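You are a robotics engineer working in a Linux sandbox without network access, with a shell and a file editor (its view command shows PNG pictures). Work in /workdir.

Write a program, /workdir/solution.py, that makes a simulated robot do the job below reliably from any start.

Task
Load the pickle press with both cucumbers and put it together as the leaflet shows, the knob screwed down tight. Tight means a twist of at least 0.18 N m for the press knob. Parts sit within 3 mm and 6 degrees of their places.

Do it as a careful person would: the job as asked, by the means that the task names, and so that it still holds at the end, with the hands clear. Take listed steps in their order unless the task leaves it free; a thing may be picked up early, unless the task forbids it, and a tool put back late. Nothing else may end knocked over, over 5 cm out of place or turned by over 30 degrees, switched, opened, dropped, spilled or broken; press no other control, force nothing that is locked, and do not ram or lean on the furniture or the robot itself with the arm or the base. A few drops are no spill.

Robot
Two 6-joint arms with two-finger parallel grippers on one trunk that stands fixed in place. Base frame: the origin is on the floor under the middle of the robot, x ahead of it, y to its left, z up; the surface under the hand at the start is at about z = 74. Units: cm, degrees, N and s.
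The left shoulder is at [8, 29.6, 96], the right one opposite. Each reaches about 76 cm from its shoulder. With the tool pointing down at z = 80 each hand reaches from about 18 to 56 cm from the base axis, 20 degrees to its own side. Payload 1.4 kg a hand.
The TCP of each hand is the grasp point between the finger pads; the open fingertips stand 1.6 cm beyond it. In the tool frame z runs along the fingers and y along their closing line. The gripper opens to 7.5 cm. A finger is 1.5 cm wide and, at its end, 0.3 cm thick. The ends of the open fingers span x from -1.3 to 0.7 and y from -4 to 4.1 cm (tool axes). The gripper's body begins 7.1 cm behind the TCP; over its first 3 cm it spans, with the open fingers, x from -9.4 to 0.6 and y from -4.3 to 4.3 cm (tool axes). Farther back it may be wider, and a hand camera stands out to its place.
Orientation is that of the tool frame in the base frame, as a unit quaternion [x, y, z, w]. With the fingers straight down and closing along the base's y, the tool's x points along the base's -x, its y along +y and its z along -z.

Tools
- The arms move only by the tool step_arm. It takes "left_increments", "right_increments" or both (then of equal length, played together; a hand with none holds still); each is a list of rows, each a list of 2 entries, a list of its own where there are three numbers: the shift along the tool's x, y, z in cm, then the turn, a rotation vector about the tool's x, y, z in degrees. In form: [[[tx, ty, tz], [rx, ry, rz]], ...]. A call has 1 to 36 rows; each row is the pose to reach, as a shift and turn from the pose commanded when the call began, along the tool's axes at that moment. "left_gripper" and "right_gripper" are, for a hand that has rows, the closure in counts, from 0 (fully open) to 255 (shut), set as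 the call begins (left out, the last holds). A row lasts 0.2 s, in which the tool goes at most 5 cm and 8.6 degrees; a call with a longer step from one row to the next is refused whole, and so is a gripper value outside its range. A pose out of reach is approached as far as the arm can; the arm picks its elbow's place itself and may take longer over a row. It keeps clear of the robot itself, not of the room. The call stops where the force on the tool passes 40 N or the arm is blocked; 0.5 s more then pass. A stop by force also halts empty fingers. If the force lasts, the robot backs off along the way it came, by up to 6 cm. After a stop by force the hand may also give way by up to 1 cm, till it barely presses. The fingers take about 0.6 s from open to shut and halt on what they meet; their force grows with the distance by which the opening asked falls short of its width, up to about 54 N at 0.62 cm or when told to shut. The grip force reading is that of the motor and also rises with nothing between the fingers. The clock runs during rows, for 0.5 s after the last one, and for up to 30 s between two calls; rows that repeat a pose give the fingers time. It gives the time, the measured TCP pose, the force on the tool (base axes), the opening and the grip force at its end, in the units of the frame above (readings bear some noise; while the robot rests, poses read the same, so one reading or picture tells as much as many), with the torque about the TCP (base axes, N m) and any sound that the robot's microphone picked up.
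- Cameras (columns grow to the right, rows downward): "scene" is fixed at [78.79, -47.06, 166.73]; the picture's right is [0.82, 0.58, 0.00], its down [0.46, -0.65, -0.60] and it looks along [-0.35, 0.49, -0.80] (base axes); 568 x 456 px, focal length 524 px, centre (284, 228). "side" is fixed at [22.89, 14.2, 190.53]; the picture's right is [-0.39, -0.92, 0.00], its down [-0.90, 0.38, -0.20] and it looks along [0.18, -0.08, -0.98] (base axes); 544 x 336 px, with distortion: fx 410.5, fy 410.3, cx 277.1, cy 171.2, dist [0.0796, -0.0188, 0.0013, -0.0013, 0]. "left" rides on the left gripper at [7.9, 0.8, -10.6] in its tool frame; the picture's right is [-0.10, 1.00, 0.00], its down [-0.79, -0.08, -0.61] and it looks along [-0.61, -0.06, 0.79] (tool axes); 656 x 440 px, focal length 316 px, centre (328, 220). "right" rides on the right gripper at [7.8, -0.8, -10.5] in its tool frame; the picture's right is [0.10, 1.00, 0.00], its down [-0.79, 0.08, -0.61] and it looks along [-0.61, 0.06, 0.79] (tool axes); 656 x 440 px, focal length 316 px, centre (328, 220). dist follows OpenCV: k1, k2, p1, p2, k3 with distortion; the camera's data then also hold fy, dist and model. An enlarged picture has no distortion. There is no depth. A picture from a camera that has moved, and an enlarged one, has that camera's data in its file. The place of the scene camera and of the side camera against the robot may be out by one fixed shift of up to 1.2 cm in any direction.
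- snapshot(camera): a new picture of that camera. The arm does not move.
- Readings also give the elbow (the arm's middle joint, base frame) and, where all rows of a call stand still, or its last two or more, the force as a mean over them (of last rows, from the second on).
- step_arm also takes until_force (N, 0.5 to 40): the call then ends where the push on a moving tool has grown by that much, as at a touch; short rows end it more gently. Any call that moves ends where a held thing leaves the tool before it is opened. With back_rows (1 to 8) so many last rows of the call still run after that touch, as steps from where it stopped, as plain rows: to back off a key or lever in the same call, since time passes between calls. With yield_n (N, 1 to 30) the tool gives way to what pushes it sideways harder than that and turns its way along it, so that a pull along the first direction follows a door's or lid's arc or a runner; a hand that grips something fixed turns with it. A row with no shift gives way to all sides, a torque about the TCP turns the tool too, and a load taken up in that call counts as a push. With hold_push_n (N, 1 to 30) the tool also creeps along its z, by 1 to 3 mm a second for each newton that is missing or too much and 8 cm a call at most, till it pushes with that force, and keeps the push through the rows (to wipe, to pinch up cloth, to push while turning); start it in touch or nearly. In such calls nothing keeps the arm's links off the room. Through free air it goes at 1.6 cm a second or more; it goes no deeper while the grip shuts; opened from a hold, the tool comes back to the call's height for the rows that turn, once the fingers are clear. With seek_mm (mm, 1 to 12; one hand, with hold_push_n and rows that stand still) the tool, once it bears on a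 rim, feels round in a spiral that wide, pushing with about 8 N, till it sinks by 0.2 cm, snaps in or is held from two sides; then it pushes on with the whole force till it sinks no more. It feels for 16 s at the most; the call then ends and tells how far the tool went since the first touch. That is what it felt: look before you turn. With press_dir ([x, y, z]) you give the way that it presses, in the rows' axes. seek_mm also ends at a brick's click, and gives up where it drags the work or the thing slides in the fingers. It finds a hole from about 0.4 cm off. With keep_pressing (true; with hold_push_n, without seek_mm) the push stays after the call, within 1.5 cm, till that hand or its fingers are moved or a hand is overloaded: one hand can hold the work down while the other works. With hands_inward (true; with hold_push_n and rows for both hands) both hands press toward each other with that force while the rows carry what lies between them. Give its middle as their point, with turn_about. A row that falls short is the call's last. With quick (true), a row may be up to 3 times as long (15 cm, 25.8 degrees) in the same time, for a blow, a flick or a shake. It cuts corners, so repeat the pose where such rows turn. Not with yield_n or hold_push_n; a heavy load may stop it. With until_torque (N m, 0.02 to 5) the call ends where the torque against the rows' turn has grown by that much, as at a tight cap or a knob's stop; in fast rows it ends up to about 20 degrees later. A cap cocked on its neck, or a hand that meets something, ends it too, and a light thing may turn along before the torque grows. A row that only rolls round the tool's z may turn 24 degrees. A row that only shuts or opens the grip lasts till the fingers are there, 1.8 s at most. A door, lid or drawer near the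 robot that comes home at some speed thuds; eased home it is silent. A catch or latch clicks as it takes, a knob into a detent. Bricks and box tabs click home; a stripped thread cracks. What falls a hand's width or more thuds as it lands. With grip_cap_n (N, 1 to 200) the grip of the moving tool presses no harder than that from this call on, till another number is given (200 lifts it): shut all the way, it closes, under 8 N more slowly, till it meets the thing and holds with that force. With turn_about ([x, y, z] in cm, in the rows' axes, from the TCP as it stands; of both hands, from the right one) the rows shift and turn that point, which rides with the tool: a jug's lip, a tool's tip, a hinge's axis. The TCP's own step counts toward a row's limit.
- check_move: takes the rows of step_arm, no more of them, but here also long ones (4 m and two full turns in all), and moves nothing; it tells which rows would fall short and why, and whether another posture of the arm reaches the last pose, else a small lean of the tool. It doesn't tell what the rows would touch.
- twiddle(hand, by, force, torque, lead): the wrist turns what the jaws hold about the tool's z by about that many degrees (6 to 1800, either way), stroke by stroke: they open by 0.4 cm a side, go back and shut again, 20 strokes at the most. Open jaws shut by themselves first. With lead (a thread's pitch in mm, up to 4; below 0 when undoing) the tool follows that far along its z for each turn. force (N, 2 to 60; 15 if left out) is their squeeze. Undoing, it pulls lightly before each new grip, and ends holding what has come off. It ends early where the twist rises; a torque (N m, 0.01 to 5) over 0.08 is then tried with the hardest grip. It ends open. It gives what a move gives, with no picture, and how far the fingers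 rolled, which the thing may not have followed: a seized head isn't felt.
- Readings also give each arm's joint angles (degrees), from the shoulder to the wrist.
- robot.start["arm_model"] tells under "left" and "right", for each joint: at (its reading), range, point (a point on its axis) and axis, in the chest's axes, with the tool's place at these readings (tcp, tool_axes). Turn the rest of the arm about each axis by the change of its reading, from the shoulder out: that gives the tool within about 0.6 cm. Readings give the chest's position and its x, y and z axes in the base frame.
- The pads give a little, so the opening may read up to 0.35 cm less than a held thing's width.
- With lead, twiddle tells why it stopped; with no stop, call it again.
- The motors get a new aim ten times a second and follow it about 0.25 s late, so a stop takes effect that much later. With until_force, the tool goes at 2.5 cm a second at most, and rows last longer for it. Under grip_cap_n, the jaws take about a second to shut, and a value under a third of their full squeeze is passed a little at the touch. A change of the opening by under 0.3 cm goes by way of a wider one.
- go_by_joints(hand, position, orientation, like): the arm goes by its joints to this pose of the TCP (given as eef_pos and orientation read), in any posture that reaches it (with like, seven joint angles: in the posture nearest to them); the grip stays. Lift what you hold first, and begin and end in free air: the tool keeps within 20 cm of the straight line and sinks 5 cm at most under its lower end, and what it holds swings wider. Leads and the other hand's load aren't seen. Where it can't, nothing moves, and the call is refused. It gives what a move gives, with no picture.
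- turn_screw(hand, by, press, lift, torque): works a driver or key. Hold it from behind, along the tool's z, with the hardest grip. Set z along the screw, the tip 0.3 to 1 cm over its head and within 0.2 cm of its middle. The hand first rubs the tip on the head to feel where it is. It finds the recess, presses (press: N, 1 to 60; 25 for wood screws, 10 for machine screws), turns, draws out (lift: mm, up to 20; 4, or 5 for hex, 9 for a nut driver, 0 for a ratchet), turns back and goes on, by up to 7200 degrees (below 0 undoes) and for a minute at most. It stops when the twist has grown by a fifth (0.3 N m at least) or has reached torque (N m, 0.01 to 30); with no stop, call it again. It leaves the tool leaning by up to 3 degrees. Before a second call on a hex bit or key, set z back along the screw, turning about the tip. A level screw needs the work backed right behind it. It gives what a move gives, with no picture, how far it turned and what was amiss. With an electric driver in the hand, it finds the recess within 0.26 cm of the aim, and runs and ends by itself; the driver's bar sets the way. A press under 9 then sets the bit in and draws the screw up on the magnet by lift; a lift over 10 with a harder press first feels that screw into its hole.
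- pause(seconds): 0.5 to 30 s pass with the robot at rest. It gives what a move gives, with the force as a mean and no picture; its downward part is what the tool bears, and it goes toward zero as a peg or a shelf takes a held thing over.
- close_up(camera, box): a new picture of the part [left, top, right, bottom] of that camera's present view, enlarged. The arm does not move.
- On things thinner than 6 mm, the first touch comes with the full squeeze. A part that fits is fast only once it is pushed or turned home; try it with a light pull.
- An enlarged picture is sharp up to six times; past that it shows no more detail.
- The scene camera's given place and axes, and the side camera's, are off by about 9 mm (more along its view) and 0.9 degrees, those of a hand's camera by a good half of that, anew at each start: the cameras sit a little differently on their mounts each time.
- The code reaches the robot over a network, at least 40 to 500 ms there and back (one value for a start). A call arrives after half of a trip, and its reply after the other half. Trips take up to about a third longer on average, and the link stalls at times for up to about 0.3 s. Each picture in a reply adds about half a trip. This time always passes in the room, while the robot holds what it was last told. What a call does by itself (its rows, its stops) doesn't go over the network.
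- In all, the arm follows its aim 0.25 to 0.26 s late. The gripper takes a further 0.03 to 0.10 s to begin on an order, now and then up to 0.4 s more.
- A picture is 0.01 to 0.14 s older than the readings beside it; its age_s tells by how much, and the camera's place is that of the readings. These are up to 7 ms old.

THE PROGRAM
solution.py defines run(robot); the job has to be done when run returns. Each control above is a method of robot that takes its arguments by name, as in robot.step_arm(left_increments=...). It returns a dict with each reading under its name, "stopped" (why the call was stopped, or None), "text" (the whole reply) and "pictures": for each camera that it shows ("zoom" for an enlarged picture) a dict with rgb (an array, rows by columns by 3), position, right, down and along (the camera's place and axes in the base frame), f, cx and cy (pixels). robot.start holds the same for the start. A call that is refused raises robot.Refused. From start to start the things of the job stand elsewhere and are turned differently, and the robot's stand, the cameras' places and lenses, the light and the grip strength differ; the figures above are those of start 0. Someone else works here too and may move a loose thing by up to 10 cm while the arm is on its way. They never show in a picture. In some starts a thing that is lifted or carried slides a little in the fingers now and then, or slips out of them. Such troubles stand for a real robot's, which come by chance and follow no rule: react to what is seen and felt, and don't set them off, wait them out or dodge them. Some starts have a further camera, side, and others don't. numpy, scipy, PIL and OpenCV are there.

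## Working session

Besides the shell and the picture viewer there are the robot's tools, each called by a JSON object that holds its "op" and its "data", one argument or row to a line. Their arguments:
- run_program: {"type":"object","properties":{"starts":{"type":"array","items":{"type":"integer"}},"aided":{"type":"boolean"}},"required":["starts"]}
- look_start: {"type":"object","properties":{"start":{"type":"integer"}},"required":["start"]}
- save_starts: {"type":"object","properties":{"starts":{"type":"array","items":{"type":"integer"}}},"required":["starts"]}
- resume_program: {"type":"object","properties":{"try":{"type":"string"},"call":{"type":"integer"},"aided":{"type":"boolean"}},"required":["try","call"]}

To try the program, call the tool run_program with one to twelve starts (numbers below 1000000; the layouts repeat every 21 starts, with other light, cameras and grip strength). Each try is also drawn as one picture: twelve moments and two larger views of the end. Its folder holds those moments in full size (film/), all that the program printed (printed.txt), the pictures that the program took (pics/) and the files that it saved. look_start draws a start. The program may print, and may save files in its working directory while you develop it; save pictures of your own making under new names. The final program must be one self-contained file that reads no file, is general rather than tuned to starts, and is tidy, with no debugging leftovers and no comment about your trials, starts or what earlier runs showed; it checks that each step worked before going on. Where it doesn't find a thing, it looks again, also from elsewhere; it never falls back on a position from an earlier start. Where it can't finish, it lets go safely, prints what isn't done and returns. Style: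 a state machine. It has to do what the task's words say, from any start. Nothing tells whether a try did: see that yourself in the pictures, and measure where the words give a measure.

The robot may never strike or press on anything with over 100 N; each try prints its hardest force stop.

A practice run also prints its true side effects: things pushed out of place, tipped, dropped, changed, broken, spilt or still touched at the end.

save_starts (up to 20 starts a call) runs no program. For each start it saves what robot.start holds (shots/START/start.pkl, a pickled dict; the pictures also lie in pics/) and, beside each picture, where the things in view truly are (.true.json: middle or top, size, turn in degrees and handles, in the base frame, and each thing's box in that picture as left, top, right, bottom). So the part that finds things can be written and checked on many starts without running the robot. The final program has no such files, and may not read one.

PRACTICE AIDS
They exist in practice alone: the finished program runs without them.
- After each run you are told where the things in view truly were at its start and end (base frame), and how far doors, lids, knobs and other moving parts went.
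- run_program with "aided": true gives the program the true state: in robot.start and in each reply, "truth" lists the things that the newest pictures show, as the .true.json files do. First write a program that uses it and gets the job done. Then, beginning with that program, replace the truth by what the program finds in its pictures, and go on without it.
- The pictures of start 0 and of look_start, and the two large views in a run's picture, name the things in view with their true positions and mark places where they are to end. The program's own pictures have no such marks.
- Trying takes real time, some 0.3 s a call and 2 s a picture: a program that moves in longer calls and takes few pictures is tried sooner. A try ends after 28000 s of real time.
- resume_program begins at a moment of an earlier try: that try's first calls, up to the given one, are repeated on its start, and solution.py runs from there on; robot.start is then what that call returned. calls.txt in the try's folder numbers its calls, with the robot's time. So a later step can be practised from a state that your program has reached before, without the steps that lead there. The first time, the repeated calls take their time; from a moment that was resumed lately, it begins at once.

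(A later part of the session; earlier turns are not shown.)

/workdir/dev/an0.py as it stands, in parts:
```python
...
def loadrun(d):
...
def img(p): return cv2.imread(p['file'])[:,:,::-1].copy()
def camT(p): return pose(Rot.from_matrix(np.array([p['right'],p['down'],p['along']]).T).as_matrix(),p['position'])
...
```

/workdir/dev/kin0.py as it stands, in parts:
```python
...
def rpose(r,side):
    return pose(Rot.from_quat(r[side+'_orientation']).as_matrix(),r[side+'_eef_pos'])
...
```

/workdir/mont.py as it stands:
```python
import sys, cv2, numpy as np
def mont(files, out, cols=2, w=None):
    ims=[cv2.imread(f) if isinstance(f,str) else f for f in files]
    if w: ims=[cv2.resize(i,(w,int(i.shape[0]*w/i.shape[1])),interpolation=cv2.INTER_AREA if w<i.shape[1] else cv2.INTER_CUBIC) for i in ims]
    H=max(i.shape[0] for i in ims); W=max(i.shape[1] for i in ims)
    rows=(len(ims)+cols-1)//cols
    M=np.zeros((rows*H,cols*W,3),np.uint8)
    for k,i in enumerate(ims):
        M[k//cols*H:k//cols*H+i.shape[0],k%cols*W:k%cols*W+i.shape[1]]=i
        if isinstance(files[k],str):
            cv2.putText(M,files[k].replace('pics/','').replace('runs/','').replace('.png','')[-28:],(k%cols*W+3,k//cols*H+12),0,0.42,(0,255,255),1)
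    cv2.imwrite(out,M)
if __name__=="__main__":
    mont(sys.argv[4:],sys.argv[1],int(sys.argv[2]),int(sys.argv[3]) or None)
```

View /workdir/tmp/a.png

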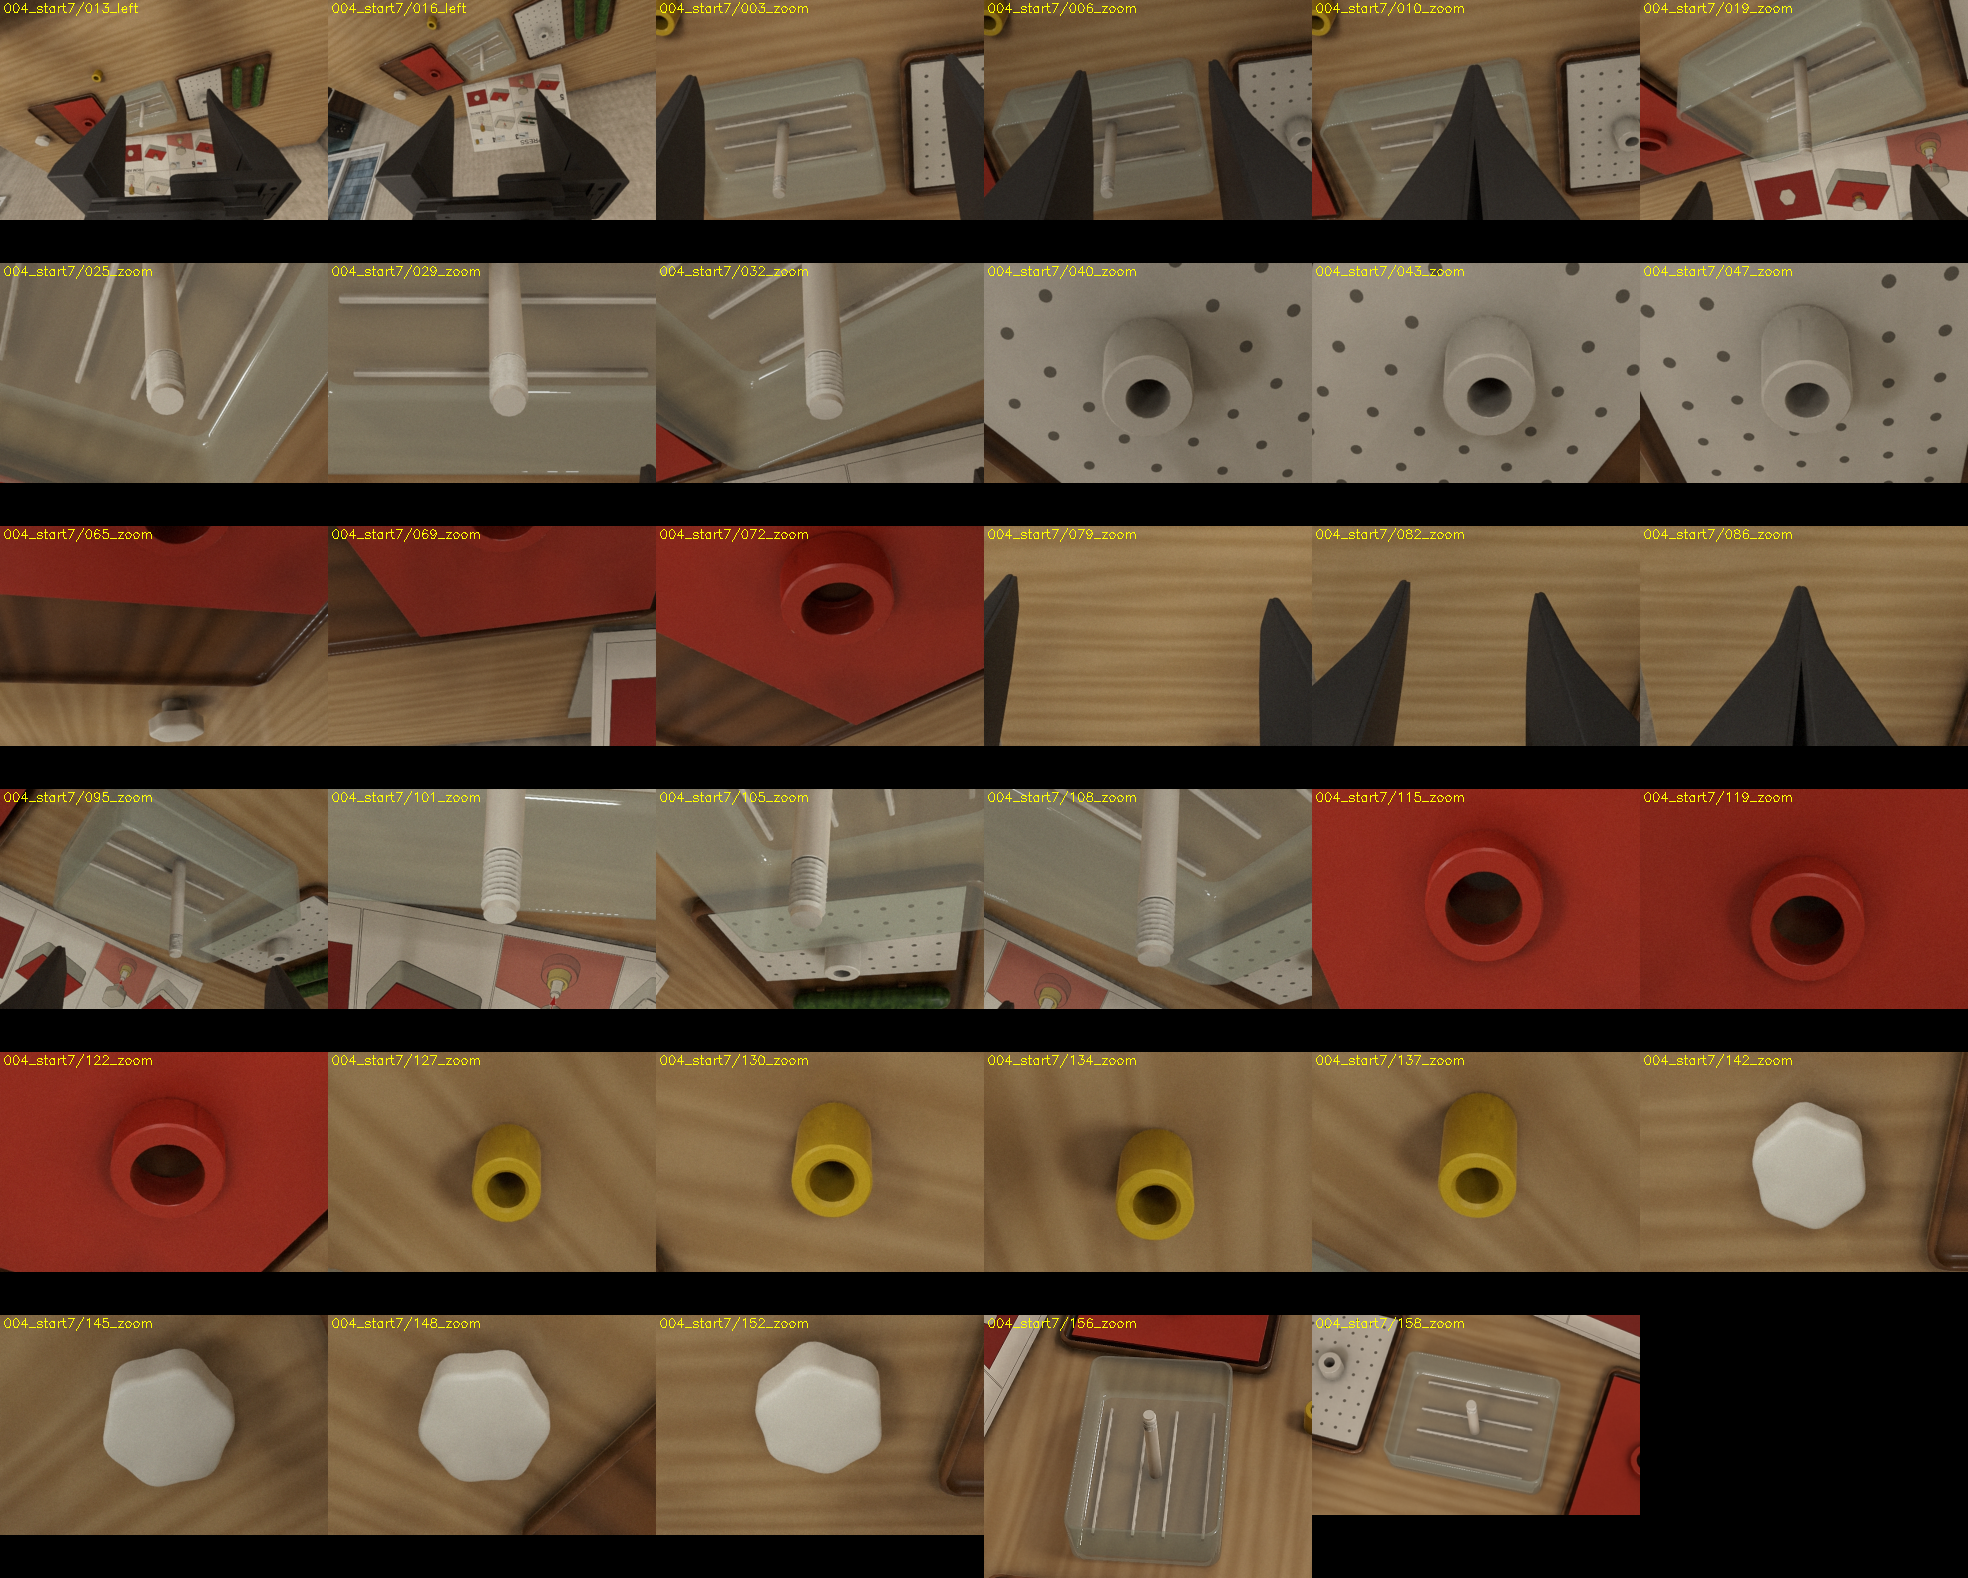

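```bash
cd /workdir; cat > tmp/t.py <<'E'
from an0 import *
from mont import mont
fs=['runs/004_start7/pics/095_zoom.png','runs/004_start0/pics/020_zoom.png']
log,P=loadrun('runs/004_start0');fs[1]=P[9]['file'];fs.append(P[10]['file'])
o=[]
for f in fs:
    im=cv2.imread(f);b=cv2.GaussianBlur(im.astype(np.float32),(0,0),1)+4
    a=np.log(b[...,1]/b[...,2]);c=np.log(b[...,0]/b[...,2])
    n=lambda x:cv2.cvtColor(np.clip((x-np.percentile(x,12))/(np.percentile(x,99)-np.percentile(x,12))*255,0,255).astype(np.uint8),cv2.COLOR_GRAY2BGR)
    o+=[im,n(a)]
mont(o,'tmp/a.png',2)
E
./py tmp/t.py
```

```text
(no output)
```

View /workdir/tmp/a.png

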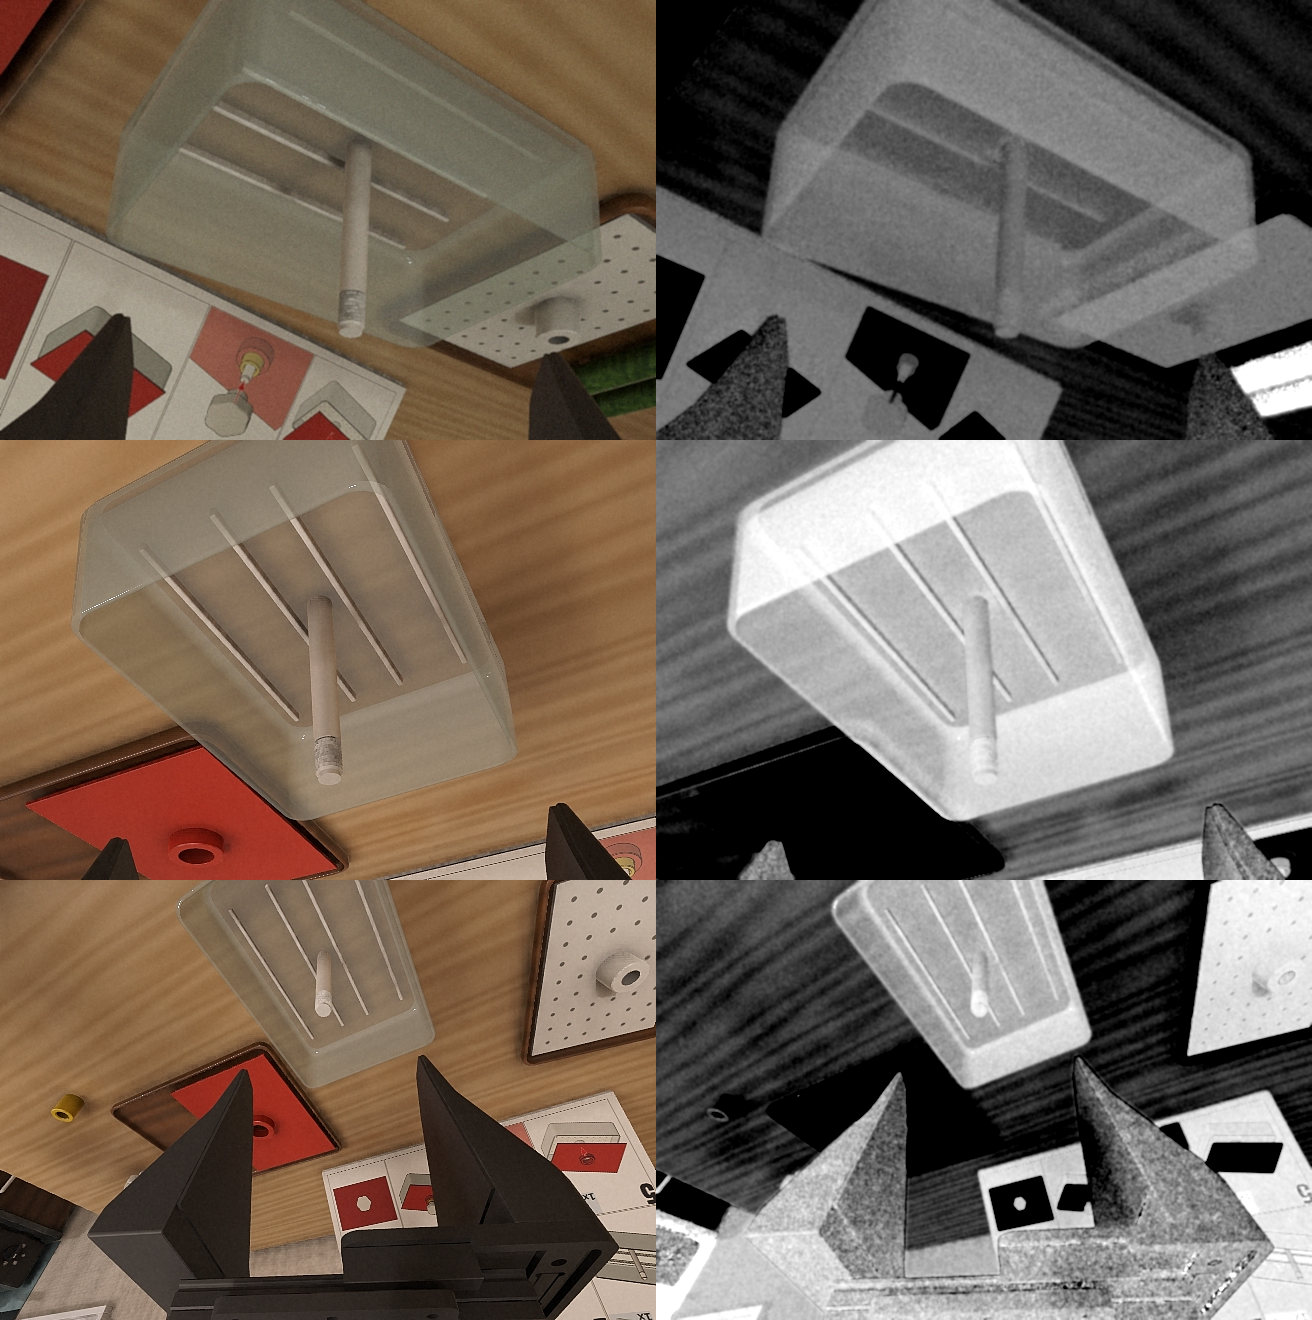

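```bash
cd /workdir; cat > tmp/t.py <<'E'
from an0 import *
from mont import mont
log,P=loadrun('runs/004_start0')
o=[]
for i in (0,2,4):
    im=cv2.imread(P[i]['file']);im=(255*(im/255.)**.55).astype(np.uint8)[160:]
    for x in range(0,656,50): cv2.line(im,(x,270),(x,280),(0,255,255));cv2.line(im,(x,0),(x,6),(0,0,255));cv2.putText(im,str(x),(x,14),0,.3,(0,0,255))
    for y in range(200,440,50): cv2.line(im,(0,y-160),(8,y-160),(0,255,255));cv2.putText(im,str(y),(8,y-160),0,.3,(0,0,255))
    o.append(im);print(P[i]['read']['left_gripper_width'])
mont(o,'tmp/a.png',1,984)
print([t for t in log[30]['truth'] if 'leaf' in t['name']])
for d in (0,1,3,7,12,16):
    log,P=loadrun(f'runs/004_start{d}')
    print([ (t['centre'],t['yaw']) for t in log[30]['truth'] if 'leaf' in t['name']])
    for h in('left','right'):
        p=[p for p in P if p['cam']==h][4];M=np.linalg.inv(rpose(p['read'],h))@camT(p)
        print(d,h,M[:3,3].round(2),M[:3,2].round(3),M[:3,0].round(3),p['f'],p['cx'],p['cy'],p.get('dist'))
E
./py tmp/t.py; grep -l dist shots/*/pics/*.json | sed 's/.*_//' | sort | uniq -c
```

```text
7.5
3.7
0.0
[{'name': 'pickle press leaflet', 'centre': [79.5, 22.6, 87.3], 'size': [42.0, 19.3, 26.5], 'yaw': -89.0, 'tilt': 0, 'foot_top_z': [74.0, 100.5]}]
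[([79.5, 22.6, 87.3], -89.0)]
0 left [  7.93   0.73 -10.64] [-0.609 -0.06   0.791] [-0.096  0.995  0.001] 315.9 328.0 220.0 None
0 right [  7.81  -0.87 -10.45] [-0.61  0.06  0.79] [ 0.098  0.995 -0.   ] 315.9 328.0 220.0 None
[([77.7, -1.2, 87.3], -91.0)]
1 left [  8.01   0.76 -10.65] [-0.609 -0.061  0.791] [-0.099  0.995  0.001] 315.9 328.0 220.0 None
1 right [  8.05  -0.72 -10.6 ] [-0.609  0.057  0.791] [0.097 0.995 0.003] 315.9 328.0 220.0 None
[([78.8, 7.1, 87.3], -95.0)]
3 left [  8.01   0.8  -10.62] [-0.609 -0.06   0.791] [-0.098  0.995 -0.001] 315.9 328.0 220.0 None
3 right [  7.99  -0.69 -10.59] [-0.609  0.059  0.791] [0.097 0.995 0.   ] 315.9 328.0 220.0 None
[([79.4, 13.7, 87.3], -96.0)]
7 left [  8.     0.83 -10.6 ] [-0.61  -0.059  0.79 ] [-0.098  0.995 -0.001] 315.9 328.0 220.0 None
7 right [  7.95  -0.74 -10.58] [-0.61   0.061  0.79 ] [ 0.099  0.995 -0.001] 315.9 328.0 220.0 None
[([71.8, 14.0, 87.3], -88.0)]
12 left [  7.98   0.77 -10.67] [-0.609 -0.062  0.791] [-0.099  0.995  0.001] 315.9 328.0 220.0 None
12 right [  8.01  -0.74 -10.58] [-0.609  0.059  0.791] [ 0.095  0.995 -0.001] 315.9 328.0 220.0 None
[([76.6, 6.5, 87.3], -91.0)]
16 left [  7.98   0.76 -10.65] [-0.61 -0.06  0.79] [-0.098  0.995  0.001] 315.9 328.0 220.0 None
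16 right [  7.98  -0.78 -10.6 ] [-0.609  0.06   0.791] [ 0.096  0.995 -0.001] 315.9 328.0 220.0 None
     20 side.json
```

View /workdir/tmp/a.png

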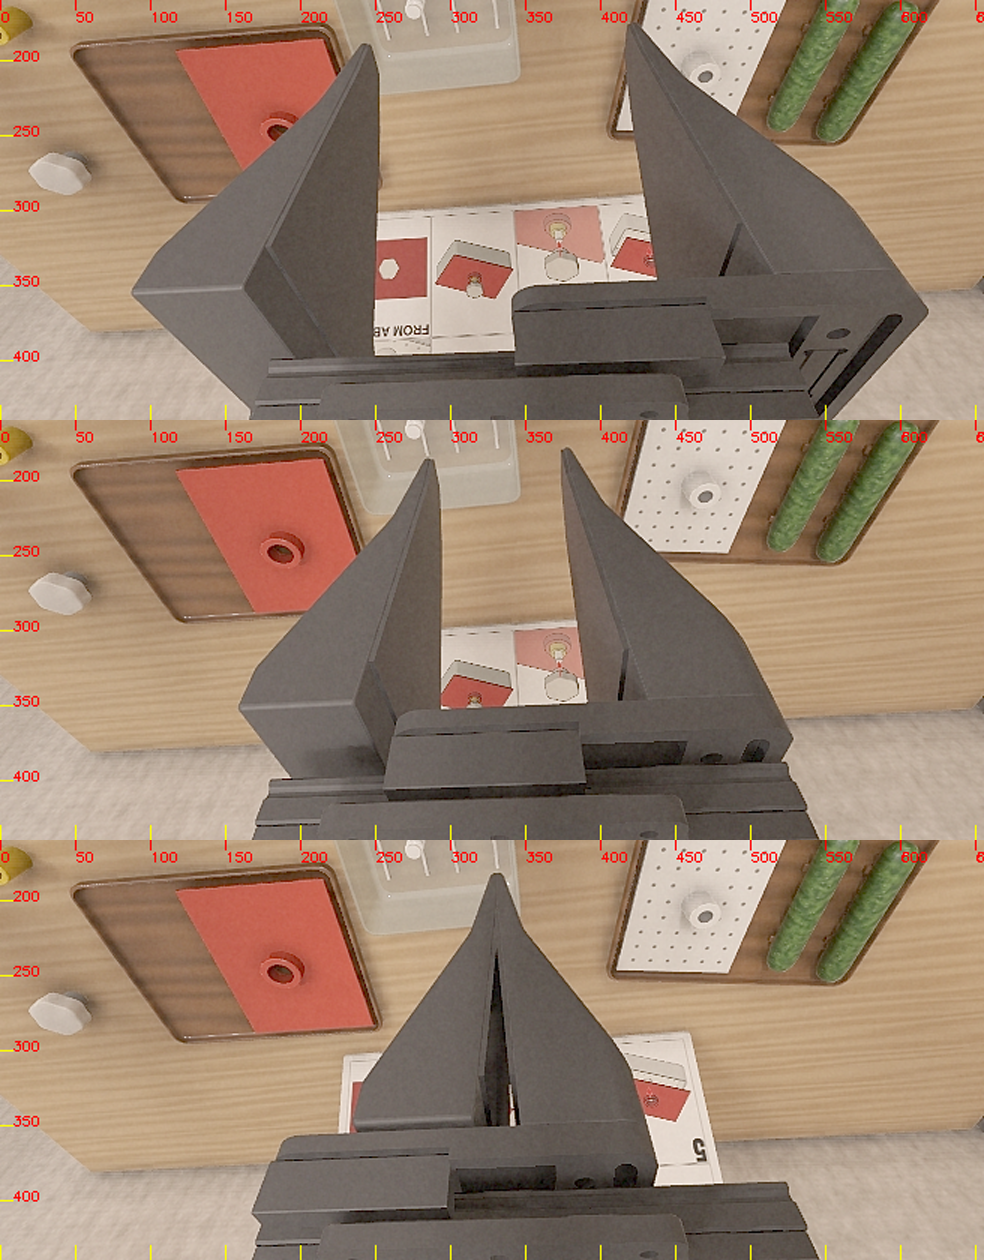

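```bash
cd /workdir; mkdir -p src; cat > src/a_base.py <<'E'
"""Load a pickle press with two cucumbers and assemble it: plate, sleeve, lid, knob.

Lengths are in cm, angles in degrees, forces in N.  Poses are 4x4 matrices; a part's own
frame has its origin at the middle of its foot, with z up (a cucumber's lies at its middle).
"""
import cv2
import numpy as np
from scipy.optimize import least_squares
from scipy.spatial.transform import Rotation

TABLE_Z = 74.0
TRAY_FLOOR = 0.4
UP = np.array([0.0, 0.0, 1.0])


# ---------------------------------------------------------------- geometry

def rot(vector):
    """Rotation matrix of a rotation vector in degrees."""
    return cv2.Rodrigues(np.radians(np.asarray(vector, float)))[0]


def rotvec(matrix):
    return np.degrees(Rotation.from_matrix(matrix).as_rotvec())


def rot_z(angle):
    return rot([0, 0, angle])


def pose(position=(0, 0, 0), rotation=None):
    result = np.eye(4)
    result[:3, 3] = position
    if rotation is not None:
        result[:3, :3] = rotation
    return result


def inv(frame):
    return pose(-frame[:3, :3].T @ frame[:3, 3], frame[:3, :3].T)


def apply(frame, points):
    return np.asarray(points, float) @ frame[:3, :3].T + frame[:3, 3]


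def nudged(frame, step):
    """The frame shifted by step[:3] and turned about its origin by step[3:], in base axes."""
    return pose(frame[:3, 3] + step[:3], rot(step[3:]) @ frame[:3, :3])


def shifted(frame, shift):
    return pose(frame[:3, 3] + shift, frame[:3, :3])


def difference(frame, origin):
    """The step that nudges origin onto frame."""
    return np.r_[frame[:3, 3] - origin[:3, 3], rotvec(frame[:3, :3] @ origin[:3, :3].T)]


def norm(vector):
    return float(np.linalg.norm(vector))


def unit(vectors):
    vectors = np.asarray(vectors, float)
    return vectors / (np.linalg.norm(vectors, axis=-1, keepdims=True) + 1e-9)


def wrap(angle, period=360.0):
    return (angle + period / 2) % period - period / 2


def bearing(vector):
    return float(np.degrees(np.arctan2(vector[1], vector[0])))


def yaw_of(frame):
    return bearing(frame[:3, 0])


def lean_of(frame):
    """Angle between the frame's z and the vertical."""
    return float(np.degrees(np.arccos(np.clip(frame[2, 2], -1, 1))))


def levelled(frame):
    return pose(frame[:3, 3], rot_z(yaw_of(frame)))

E
cat > src/b_view.py <<'E'

# ---------------------------------------------------------------- pictures

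LIGHT, DARK, GREY, RED, YELLOW, GREEN, PALE, RIDGE = range(8)
WOOD = np.array([1.0, 0.75, 0.5], np.float32)


class View:
    """A picture with its camera's pose, split into one channel for each kind of surface."""

    def __init__(self, picture, frame, gain=None):
        self.frame = frame
        self.f = picture["f"]
        self.centre = np.array([picture["cx"], picture["cy"]]) - 0.5
        self.rgb = np.ascontiguousarray(picture["rgb"])
        if picture.get("dist") is not None:
            matrix = np.array([[self.f, 0, self.centre[0]], [0, self.f, self.centre[1]], [0, 0, 1]])
            self.rgb = cv2.undistort(self.rgb, matrix, np.array(picture["dist"], float))
        self.size = np.array(self.rgb.shape[1::-1])
        self.hidden = np.zeros(self.rgb.shape[:2], np.uint8)
        self.gain = self.balance_on_table() if gain is None else gain
        r, g, b = cv2.split(cv2.GaussianBlur(self.rgb * self.gain, (0, 0), 0.8))
        light = 0.2 * r + 0.4 * g + 0.6 * b
        grey = 3.0 * np.clip((g - r) / (r + 0.1), -0.45, 0.1)
        self.channels = [light, -light, grey, 0.8 * (r - 1.5 * g), 0.9 * g + 0.1 * r - 1.5 * b,
                         2.0 * (g - 0.55 * r - 0.6 * b), 1.5 * b - 0.5 * r, light]

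    def balance_on_table(self):
        """Colour gains that bring the table top to a fixed shade."""
        x, y = np.meshgrid(np.arange(24, 66, 0.7), np.arange(-45, 65, 0.7))
        pixels = self.project(np.c_[x.ravel(), y.ravel(), np.full(x.size, TABLE_Z)])
        u, v = pixels[self.shows(pixels)].astype(int).T
        colours = self.rgb[v, u].astype(np.float32) + 1
        r, g, b = colours.T
        wood = colours[(r > 70) & (g > 0.58 * r) & (g < 0.9 * r) & (b > 0.4 * g) & (b < 0.8 * g)]
        return WOOD / np.median(wood, axis=0) if len(wood) > 50 else np.full(3, 1 / 150, np.float32)

    @property
    def eye(self):
        return self.frame[:3, 3]

    def project(self, points):
        local = (np.asarray(points, float) - self.eye) @ self.frame[:3, :3]
        return local[..., :2] / np.maximum(local[..., 2:], 0.05) * self.f + self.centre

    def on_level(self, pixels, z):
        """Where the rays through these pixels meet the height z."""
        flat = (np.asarray(pixels, float) - self.centre) / self.f
        rays = np.concatenate([flat, np.ones_like(flat[..., :1])], axis=-1) @ self.frame[:3, :3].T
        return self.eye + rays * (z - self.eye[2]) / np.minimum(rays[..., 2:], -1e-3)

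    def scale(self, point):
        """Pixels to the cm at this point."""
        return self.f / max((point - self.eye) @ self.frame[:3, 2], 1.0)

    def shows(self, pixels, margin=2):
        inside = np.all((pixels >= margin) & (pixels <= self.size - 1 - margin), axis=-1)
        at = np.clip(pixels, 0, self.size - 1).astype(int)
        return inside & (self.hidden[at[..., 1], at[..., 0]] == 0)

    def hide(self, corners, margin=0.0):
        """Mark the part of the picture that a convex body covers."""
        corners = corners[(corners - self.eye) @ self.frame[:3, 2] > 1.0]
        if len(corners) >= 3:
            hull = cv2.convexHull(self.project(corners).round().astype(np.int32))
            width = int(np.clip(2 * margin * self.scale(corners.mean(axis=0)), 1, 200))
            cv2.fillConvexPoly(self.hidden, hull, 1)
            cv2.polylines(self.hidden, [hull], True, 1, width)


def sample(image, pixels):
    """Interpolated values of an image at an array of pixels of any shape."""
    flat = pixels.reshape(len(pixels), -1, 2).astype(np.float32)
    values = cv2.remap(image, flat, None, cv2.INTER_LINEAR, borderMode=cv2.BORDER_REPLICATE)
    return values.reshape(pixels.shape[:-1])

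E
cat > src/c_models.py <<'E'

# ---------------------------------------------------------------- outlines of the parts
# An outline is an array of edge samples for a given eye, one to a row: point, tangent, the
# way in which the channel falls, channel, and whether the eye can see the sample.

D = dict(tub_l=9.5, tub_w=6.75, tub_h=6.0, tub_r=1.3, tub_t=0.3, post_r=0.6, post_h=10.0, tip_r=0.48, rib1=1.3, rib2=4.7, rib_z=0.5,
         foot_in=0.1, foot_z=0.2,
         plate_l=8.7, plate_w=5.95, plate_t=0.4, hub_r=1.3, hub_h=2.8, bore=0.68, bore_z=2.75,
         lid_l=9.7, lid_w=6.95, lid_z0=0.6, lid_z1=1.0, collar_r=2.0, collar_h=2.2, lid_bore=1.3, lid_bore_z=2.15,
         sleeve_r=1.2, sleeve_h=2.8, sl_top_r=1.18, sl_foot_r=1.18, sl_bore=0.68, sl_bore_z=2.72,
         knob_r=2.35, knob_lobe=0.12, knob_z0=2.0, knob_z1=3.2, stem_r=1.2, cuke_r=1.3, cuke_l=6.5,
         f0x=0.6,f0y=0.0,f0z=1.6, f1x=0.6,f1y=0.25,f1z=1.6, f2x=0.4,f2y=0.8,f2z=-1.2, f3x=0.1,f3y=2.6,f3z=-5.3, f4x=0.0,f4y=2.6,f4z=-6.1,
         f5x=-1.1,f5y=0.0,f5z=1.0,f6x=-5.0,f6y=0.1,f6z=-4.8)


def edge(points, tangents, outward, channel, seen=True):
    rows = np.empty((len(points), 11))
    rows[:, 0:3], rows[:, 3:6], rows[:, 6:9] = points, tangents, outward
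    rows[:, 9], rows[:, 10] = channel, seen
    return rows


def line(start, end, outward, channel, count, seen=True):
    start, end = np.array(start, float), np.array(end, float)
    along = (np.arange(count)[:, None] + 0.5) / count
    return edge(start + along * (end - start), unit(end - start), outward, channel, seen)


def circle(radius, count, lobe=0.0):
    """Points and outward normals of a level circle, or of a six-lobed one."""
    angle = (np.arange(count) + 0.5) * 2 * np.pi / count
    radial = np.c_[np.cos(angle), np.sin(angle), np.zeros(count)]
    radii = (radius + lobe * np.cos(6 * angle))[:, None]
    slope = (6 * lobe * np.sin(6 * angle))[:, None]
    return radial * radii, unit(radial * radii + np.cross(UP, radial) * slope)


def rectangle(half_length, half_width, corner=0.3):
    """Points and outward normals of a level rectangle's sides, without the corners."""
    points, normals = [], []
    for sign in (-1, 1):
        for x in np.linspace(corner - half_length, half_length - corner, 22):
            points.append([x, sign * half_width, 0])
            normals.append([0, sign, 0])
        for y in np.linspace(corner - half_width, half_width - corner, 16):
            points.append([sign * half_length, y, 0])
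            normals.append([sign, 0, 0])
    return np.array(points), np.array(normals, float)


def facing(shape, eye):
    points, normals = shape
    return np.sum((eye - points) * normals, axis=1) > 0


def ring(shape, z, channel, seen=True, sign=1):
    points, normals = shape
    return edge(points + z * UP, np.cross(UP, normals), sign * normals, channel, seen)


def prism(shape, bottom, top, channel, eye):
    """The level edges of an upright prism's silhouette."""
    near = facing(shape, eye)
    return np.vstack([ring(shape, bottom, channel, near == (eye[2] > bottom)),
                      ring(shape, top, channel, near != (eye[2] > top))])


def flanks(radius, bottom, top, channel, eye, count):
    """The two upright edges of a cylinder's silhouette."""
    spread = np.degrees(np.arccos(min(radius / max(norm(eye[:2]), 1e-6), 1.0)))
    sides = [rot_z(bearing(eye) + sign * spread)[:, 0] for sign in (-1, 1)]
    return np.vstack([line(radius * side + bottom * UP, radius * side + top * UP, side, channel, count,
                           spread > 30) for side in sides])


def under(rows, eye, z, half_size, round_cover=False):
    """Hide the samples that a level cover at the height z keeps from the eye."""
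    points = rows[:, :3]
    crossing = (points + (eye - points) * ((z - points[:, 2]) / (eye[2] - points[:, 2] + 1e-9))[:, None])[:, :2]
    reach = np.linalg.norm(crossing / half_size, ord=2 if round_cover else np.inf, axis=1)
    rows[:, 10] *= ~((points[:, 2] < z) & (eye[2] > z) & (reach < 1))
    return rows


def post_outline(eye, bottom):
    tip = circle(D["tip_r"], 16)
    return np.vstack([flanks(D["post_r"], bottom, 9.7, PALE, eye, 16),
                      ring(tip, D["post_h"], PALE, tip[1] @ unit(eye * [1, 1, 0]) < -0.6)])


def wall_outline(eye):
    outer = rectangle(D["tub_l"], D["tub_w"], 1.5)
    inner = rectangle(D["tub_l"] - D["tub_t"], D["tub_w"] - D["tub_t"], 1.5)
    foot = rectangle(D["tub_l"] - D["foot_in"], D["tub_w"] - D["foot_in"], 1.5)
    near = facing(outer, eye)
    steep = np.sum((eye - outer[0]) * outer[1], axis=1) < 0.1 * eye[2]
    return np.vstack([ring(outer, D["tub_h"], GREY, ~near), ring(inner, D["tub_h"], GREY, ~steep, -1),
                      ring(foot, D["foot_z"], GREY, ~steep)[::2]])


def tub_outline(eye):
    ribs = [line([-6, y, D["rib_z"]], [6, y, D["rib_z"]], [0, 1, 0], RIDGE, 12)
            for y in (-D["rib2"], -D["rib1"], D["rib1"], D["rib2"])]
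    return np.vstack([wall_outline(eye), post_outline(eye, 2.0)] + ribs)


def plate_outline(eye):
    return np.vstack([ring(rectangle(D["plate_l"], D["plate_w"]), D["plate_t"], LIGHT),
                      ring(circle(D["bore"], 16), D["bore_z"], DARK)])


def lid_outline(eye):
    return np.vstack([prism(rectangle(D["lid_l"], D["lid_w"]), D["lid_z0"], D["lid_z1"], RED, eye),
                      ring(circle(D["lid_bore"], 32), D["lid_bore_z"], RED, True, -1)])


def sleeve_outline(eye):
    top, foot = circle(D["sl_top_r"], 40), circle(D["sl_foot_r"], 40)
    return np.vstack([ring(top, D["sleeve_h"], YELLOW, ~facing(top, eye)), ring(foot, 0, YELLOW, facing(foot, eye)),
                      flanks(D["sleeve_r"], 0.1, 2.7, YELLOW, eye, 10),
                      ring(circle(D["sl_bore"], 24), D["sl_bore_z"], YELLOW, True, -1)])


def knob_outline(eye):
    stem = circle(D["stem_r"], 32)
    below = np.vstack([ring(stem, 0, GREY, facing(stem, eye)), flanks(D["stem_r"], 0.1, 1.8, GREY, eye, 6)])
    return np.vstack([prism(circle(D["knob_r"], 72, D["knob_lobe"]), D["knob_z0"], D["knob_z1"], PALE, eye),
                      under(below, eye, D["knob_z0"], 2.6, True)])


def cucumber_outline(eye):
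    side = unit(np.cross([1, 0, 0], eye))
    toward = np.cross(side, [1, 0, 0])
    offset = min(D["cuke_r"] / norm(eye[1:]), 0.9)
    rows = []
    for sign in (-1, 1):
        out = sign * side * np.sqrt(1 - offset ** 2) + toward * offset
        end = np.array([sign * D["cuke_l"], 0, 0])
        rows.append(line(D["cuke_r"] * out - end, D["cuke_r"] * out + end, out, GREEN, 20))
        sight = unit(eye - end)
        angle = np.radians(np.linspace(-60, 60, 7))[:, None]
        cap = sign * np.cos(angle) * np.cross(sight, side) + np.sin(angle) * side
        rows.append(edge(end + D["cuke_r"] * cap, np.cross(sight, cap), cap, GREEN))
    return np.vstack(rows)


def finger_outline(opening):
    rows = []
    for sign in (-1, 1):
        v = [np.array([D[f"f{i}x"], sign * (D[f"f{i}y"] + opening / 2), D[f"f{i}z"]]) for i in range(7)]
        out = np.array([0, sign, 0])
        rows += [line(v[0], v[1], [1, 0, 1], DARK, 4), line(v[1], v[2], out, DARK, 14), line(v[2], v[3], out, DARK, 14),
                 line(v[3], v[4], out, DARK, 4), line(v[0], v[5], -out, DARK, 8), line(v[5], v[6], -out, DARK, 14)]
    return np.vstack(rows)

E
cat > src/d_fit.py <<'E'

# ---------------------------------------------------------------- fitting outlines to pictures

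class Fit:
    """A pose found in pictures, with the share of the outline in view and the share of that which matched."""

    def __init__(self, frame, match=0.0, in_view=0.0, spread=None):
        self.frame, self.match, self.in_view = frame, match, in_view
        self.spread = np.full(6, np.inf) if spread is None else spread

    def good(self, match=0.6, in_view=0.45):
        return self.match >= match and self.in_view >= in_view


def projected_outline(view, outline, frame):
    """Points, channels, pixels and outward pixel normals of the samples that face the camera."""
    rows = outline(apply(inv(frame), view.eye))
    rows = rows[rows[:, 10] > 0]
    pixels = view.project(apply(frame, rows[:, :3]))
    along = unit(view.project(apply(frame, rows[:, :3] + 0.02 * rows[:, 3:6])) - pixels)
    outward = view.project(apply(frame, rows[:, :3] + 0.02 * rows[:, 6:9])) - pixels
    normals = np.c_[-along[:, 1], along[:, 0]]
    normals *= np.where(np.sum(normals * outward, axis=1) < 0, -1, 1)[:, None]
    return rows[:, :3], rows[:, 9].astype(int), pixels, normals


def find_edges(view, outline, frame, reach):
    """Search across the outline, up to reach pixels each way, for the edge that each sample stands for."""
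    points, channels, pixels, normals = projected_outline(view, outline, frame)
    offsets = np.arange(-np.ceil(reach) - 1, np.ceil(reach) + 2)
    along = np.c_[-normals[:, 1], normals[:, 0]]
    grid = (pixels[:, None, None] + offsets[None, :, None, None] * normals[:, None, None]
            + np.array([-2.0, 0, 2.0])[None, None, :, None] * along[:, None, None])
    response = np.zeros((len(points), len(offsets)))
    for channel in np.unique(channels):
        pick = channels == channel
        image, at, across = view.channels[channel], grid[pick], normals[pick, None, None]
        if channel == RIDGE:
            width = max(2.0, 0.25 * view.scale(frame[:3, 3]))
            sides = [sample(image, at + sign * width * across).mean(axis=2) for sign in (-1, 1)]
            response[pick] = sample(image, at).mean(axis=2) - 0.5 * (np.maximum(*sides) + np.mean(sides, axis=0))
        else:
            response[pick] = (sample(image, at - 1.2 * across) - sample(image, at + 1.2 * across)).mean(axis=2)
    middle = response[:, 1:-1]
    peaks = (middle >= response[:, :-2]) & (middle > response[:, 2:])
    best = np.argmax(middle * peaks * np.exp(-0.7 * (offsets[1:-1] / reach) ** 2), axis=1)
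    index = np.arange(len(points))
    before, peak, after = (response[index, best + k] for k in range(3))
    shift = offsets[best + 1] + np.clip(0.5 * (after - before) / np.maximum(2 * peak - before - after, 1e-6), -1, 1)
    targets = pixels + shift[:, None] * normals
    in_view = view.shows(pixels)
    found = in_view & view.shows(targets) & peaks[index, best] & (peak > 0.025)
    return points[found], targets[found], normals[found], np.minimum(peak[found] / 0.08, 1.0), in_view


def solve_pose(matches, frame, prior, sigma):
    """Robust least squares on matches (view, points, pixels, normals, weights, tolerance in pixels)."""
    stiffness = np.diag(1 / np.asarray(sigma, float) ** 2)
    for _ in range(4):
        hessian, gradient = stiffness.copy(), stiffness @ difference(prior, frame)
        for view, points, targets, normals, weights, tolerance in matches:
            world = apply(frame, points)
            local = (world - view.eye) @ view.frame[:3, :3]
            depth = np.maximum(local[:, 2:], 0.5)
            slope = np.c_[normals, -np.sum(normals * local[:, :2] / depth, axis=1)] * view.f / depth
            slope = slope @ view.frame[:3, :3].T
            jacobian = np.c_[slope, np.radians(np.cross(world - frame[:3, 3], slope))]
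            residual = np.sum((targets - view.project(world)) * normals, axis=1)
            weight = weights / tolerance ** 2 / (1 + (residual / tolerance) ** 2) ** 2
            hessian += jacobian.T @ (jacobian * weight[:, None])
            gradient += jacobian.T @ (residual * weight)
        frame = nudged(frame, np.linalg.solve(hessian, gradient))
    return frame, np.sqrt(np.diag(np.linalg.inv(hessian)))


def refine(views, outline, guess, sigma, reach=0.6):
    """Pull the outline onto the edges within reach (cm) of it; sigma is how well the guess is known."""
    frame, spread = guess, None
    for share in (1.0, 0.8, 0.55, 0.35, 0.2, 0.1, 0.0):
        matches = []
        for view in views:
            scale = view.scale(frame[:3, 3])
            pixels = float(np.clip(max(share * reach, 0.06) * scale, 2.5, 60))
            matches.append((view, *find_edges(view, outline, frame, pixels)[:4], 0.5 * pixels))
        frame, spread = solve_pose(matches, frame, guess, np.asarray(sigma) * (1 + 2 * share))
    return judged(views, outline, frame, spread)


def judged(views, outline, frame, spread=None):
    """How well the outline at this pose lies on edges."""
    matched = seen = total = 0
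    for view in views:
        tolerance = max(1.2, 0.05 * view.scale(frame[:3, 3]))
        points, targets, _, weights, in_view = find_edges(view, outline, frame, 3 * tolerance)
        close = np.linalg.norm(targets - view.project(apply(frame, points)), axis=1) < tolerance
        matched, seen, total = matched + np.sqrt(weights[close]).sum(), seen + in_view.sum(), total + len(in_view)
    return Fit(frame, matched / max(seen, 1), seen / max(total, 1), spread)


def sweep(view, outline, guess, span, step, turns):
    """Try the outline on a level grid round the guess and at each turn; gives the best score and pose."""
    gap = max(1.5, 0.8 * step * view.scale(guess[:3, 3]))
    ticks = np.arange(-np.ceil(span / step), np.ceil(span / step) + 1) * step
    shifts = np.array([[x, y, 0] for x in ticks for y in ticks])
    soft, best = {}, (-np.inf, guess)
    for turn in turns:
        frame = nudged(guess, np.array([0, 0, 0, 0, 0, turn]))
        points, channels, _, normals = (part[::2] for part in projected_outline(view, outline, frame))
        pixels = view.project(apply(frame, points)[:, None] + shifts[None])
        gain = np.zeros(pixels.shape[:2])
        for channel in np.unique(channels):
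            if channel not in soft:
                soft[channel] = cv2.GaussianBlur(view.channels[channel], (0, 0), 0.3 * gap)
            pick = channels == channel
            inner, outer = (sample(soft[channel], pixels[pick] + sign * gap * normals[pick, None]) for sign in (-1, 1))
            gain[pick] = 2 * sample(soft[channel], pixels[pick]) - inner - outer if channel == RIDGE else inner - outer
        shown = view.shows(pixels)
        scores = np.sum(np.tanh(gain / 0.2) * shown, axis=0) / (0.6 * shown.sum(axis=0) + 0.4 * len(points))
        if scores.max() > best[0]:
            best = (float(scores.max()), shifted(frame, shifts[scores.argmax()]))
    return best

E
cat > dev/lib.py <<'E'
import glob as _g
for _f in sorted(_g.glob('/workdir/src/[a-y]_*.py')): exec(compile(open(_f).read(),_f,'exec'))
import pickle,glob,json,time,sys
from mont import mont
np.set_printoptions(suppress=True,linewidth=200)
from an0 import loadrun,img,camT,rpose,rq,Kin
def draw(view,outline,frame,im=None,col=(255,0,255)):
    if im is None: im=view.rgb[:,:,::-1].copy()
    pts,ch,px,n=projected_outline(view,outline,frame)
    for u,s in zip(px,view.shows(px)):
        if np.abs(u).max()<5000: cv2.circle(im,tuple((u*8).round().astype(int)),8,col if s else (128,128,128),-1,cv2.LINE_AA,3)
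    return im
def tpose(t):
    n=t['name'].split()[-1]
    return pose(t['centre'] if n=='cucumber' else t['centre'][:2]+[t['foot_top_z'][0]],rot_z(t['yaw']))
E
cat > dev/fit1.py <<'E'
from lib import *
OUT=dict(tub=tub_outline,plate=plate_outline,lid=lid_outline,sleeve=sleeve_outline,knob=knob_outline,cucumber=cucumber_outline)
def fingers(w):
    return [np.array([[x,s*(y+w/2),z] for x,y,z in [(0.8,-.1,1.8),(.8,.4,1.8),(-1.3,-.1,1.2),(0.2,2.8,-5.3),(0,2.8,-9),(-7,-.1,-9),(0,-.1,-9)]]) for s in(-1,1)]+[np.array([[x,y,z] for x in(-9,0) for y in(-5,5) for z in(-6,-10)])]
obs=[];tiles={k:[] for k in OUT}
for d in (0,1,3,7,12,16):
    log,P=loadrun(f'runs/004_start{d}');gain={}
    for i,p in enumerate(P):
        p['rgb']=img(p);h=p['cam']
        v=View(p,camT(p),gain.get(h));gain[h]=v.gain;del p['rgb']
        if h in('left','right'):
            if p['read'][h+'_gripper_width']<7: continue
            for c in fingers(7.5): v.hide(apply(rpose(p['read'],h),c),.4)
        for t in p['truth']:
            n=t['name'].split()[-1]
            if n not in OUT: continue
            T=tpose(t)
            if judged([v],OUT[n],T).in_view<.55 or v.scale(T[:3,3])<9: continue
            s,G=sweep(v,OUT[n],T,2.4,.4,[-4,0,4] if n!='knob' else range(0,60,10))
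            sg=[1,1,1,3,3,3] if n in('tub','plate','lid') else [1,1,.7,3,3,10]
            f=refine([v],OUT[n],G,sg,.7 if n in('tub','plate','lid') else .4)
            f=refine([v],OUT[n],f.frame,sg,.3)
            obs.append(dict(run=d,i=i,p=p,gain=v.gain,name=n,T=f.frame,match=f.match,inview=f.in_view,true=T,scale=v.scale(T[:3,3]),hidden=np.packbits(v.hidden),spread=f.spread))
pickle.dump(obs,open('tmp/obs.pkl','wb'))
for n in OUT: print(n,np.percentile([o['match'] for o in obs if o['name']==n],[0,10,50,90]).round(2),sum(o['name']==n for o in obs))
E
time ./py dev/fit1.py
```

```text
tub [0.24 0.42 0.61 0.72] 79
plate [0.45 0.91 1.   1.  ] 74
lid [0.17 0.71 0.93 1.  ] 67
sleeve [0.27 0.9  0.94 0.99] 64
knob [0.56 0.8  1.   1.  ] 64
cucumber [0.4  0.76 0.93 1.  ] 102
real	0m32.292s
user	0m31.646s
sys	0m0.709s
```

```bash
cd /workdir; cat > dev/fit2.py <<'E'
from lib import *
import lib
OUT=dict(tub=tub_outline,plate=plate_outline,lid=lid_outline,sleeve=sleeve_outline,knob=knob_outline,cucumber=cucumber_outline)
def mkview(o):
    p=dict(o['p']);p['rgb']=img(p);v=View(p,camT(p),o['gain'])
    v.hidden=np.unpackbits(o['hidden'])[:v.hidden.size].reshape(v.hidden.shape);return v
def dimstep(items,keys,reach,sig=.3,sg=(1,1,1,3,3,3)):
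    H=np.eye(len(keys))/sig**2;g=np.zeros(len(keys))
    for o in items:
        v=o['view'] if 'view' in o else mkview(o);out=o.get('out') or OUT[o['name']]
        f=refine([v],out,o['T'],sg,reach);T=o['T']=f.frame;o['match']=f.match
        px=max(3,reach*v.scale(T[:3,3]));pts,tg,n,w,_=find_edges(v,out,T,px)
        eye=apply(inv(T),v.eye);R0=out(eye)[:,:3]
        idx=np.linalg.norm(pts[:,None]-R0[None],axis=2).argmin(1)
        F=lambda T,R:(v.project(apply(T,R[idx]))*n).sum(1)
        f0=F(T,R0);r=(tg*n).sum(1)-f0
        Jp=np.array([(F(nudged(T,e*1e-3),R0)-f0)/1e-3 for e in np.eye(6)]).T
        Jd=[]
        for k in keys:
            D[k]+=1e-3;Jd.append((F(T,out(eye)[:,:3])-f0)/1e-3);D[k]-=1e-3
        Jd=np.array(Jd).T;W=w/(1+(r/(.5*px))**2)**2
        S=np.diag(1/np.array(sg,float)**2)*o.get('pw',1);rp=difference(o.get('prior',T),T)
        A=Jp.T@(Jp*W[:,None])+S;B=Jp.T@(Jd*W[:,None]);C=Jd.T@(Jd*W[:,None])
        H+=C-B.T@np.linalg.solve(A,B);g+=Jd.T@(r*W)-B.T@np.linalg.solve(A,Jp.T@(r*W)+S@rp)
    d=np.linalg.solve(H,g)
    for k,x in zip(keys,d):D[k]+=x
    return np.sqrt(np.diag(np.linalg.inv(H)))
if __name__=='__main__':
    obs=pickle.load(open('tmp/obs.pkl','rb'))
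    K=dict(tub='tub_h tub_t post_r post_h rib1 rib2 rib_z foot_in foot_z tub_w',plate='bore bore_z plate_w',lid='lid_z0 lid_z1 lid_bore lid_w',sleeve='sl_top_r sl_foot_r sl_bore sl_bore_z sleeve_h',knob='knob_lobe knob_z0')
    tiles=[]
    for n,ks in K.items():
        ks=ks.split();it=[o for o in obs if o['name']==n and o['match']>(.5 if n=='tub' else .8) and o['scale']>(25 if n in('sleeve','knob') else 10)]
        for reach in ((.4,.3,.25,.2,.15,.15) if n in('tub','lid') else (.2,.12,.08)):
            s=dimstep(it,ks,reach)
        print(n,len(it),{k:(round(float(D[k]),3),round(float(x),3)) for k,x in zip(ks,s)},np.percentile([o['match'] for o in it],[0,10,50,90]).round(2))
        it.sort(key=lambda o:-o['scale'])
        for o in it[:(4 if n=='tub' else 1)]:tiles.append(draw(mkview(o),OUT[n],o['T']))
    mont(tiles,'tmp/a.png',3)
E
time ./py dev/fit2.py
```

```text
tub 54 {'tub_h': (5.937, 0.101), 'tub_t': (0.24, 0.009), 'post_r': (0.578, 0.002), 'post_h': (10.051, 0.101), 'rib1': (1.406, 0.002), 'rib2': (5.004, 0.004), 'rib_z': (0.82, 0.102), 'foot_in': (0.133, 0.012), 'foot_z': (0.235, 0.103), 'tub_w': (6.731, 0.004)} [0.47 0.8  0.86 0.95]
plate 64 {'bore': (0.644, 0.002), 'bore_z': (2.796, 0.006), 'plate_w': (5.959, 0.007)} [0.92 0.95 1.   1.  ]
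lid 50 {'lid_z0': (0.635, 0.027), 'lid_z1': (0.807, 0.012), 'lid_bore': (1.276, 0.003), 'lid_w': (6.96, 0.007)} [0.82 0.91 0.99 1.  ]
sleeve 23 {'sl_top_r': (1.205, 0.002), 'sl_foot_r': (1.207, 0.002), 'sl_bore': (0.673, 0.001), 'sl_bore_z': (2.729, 0.014), 'sleeve_h': (2.725, 0.011)} [0.9  0.93 0.96 0.98]
knob 24 {'knob_lobe': (0.117, 0.001), 'knob_z0': (2.015, 0.012)} [0.97 0.99 1.   1.  ]
real	0m45.983s
user	0m45.212s
sys	0m0.900s
```

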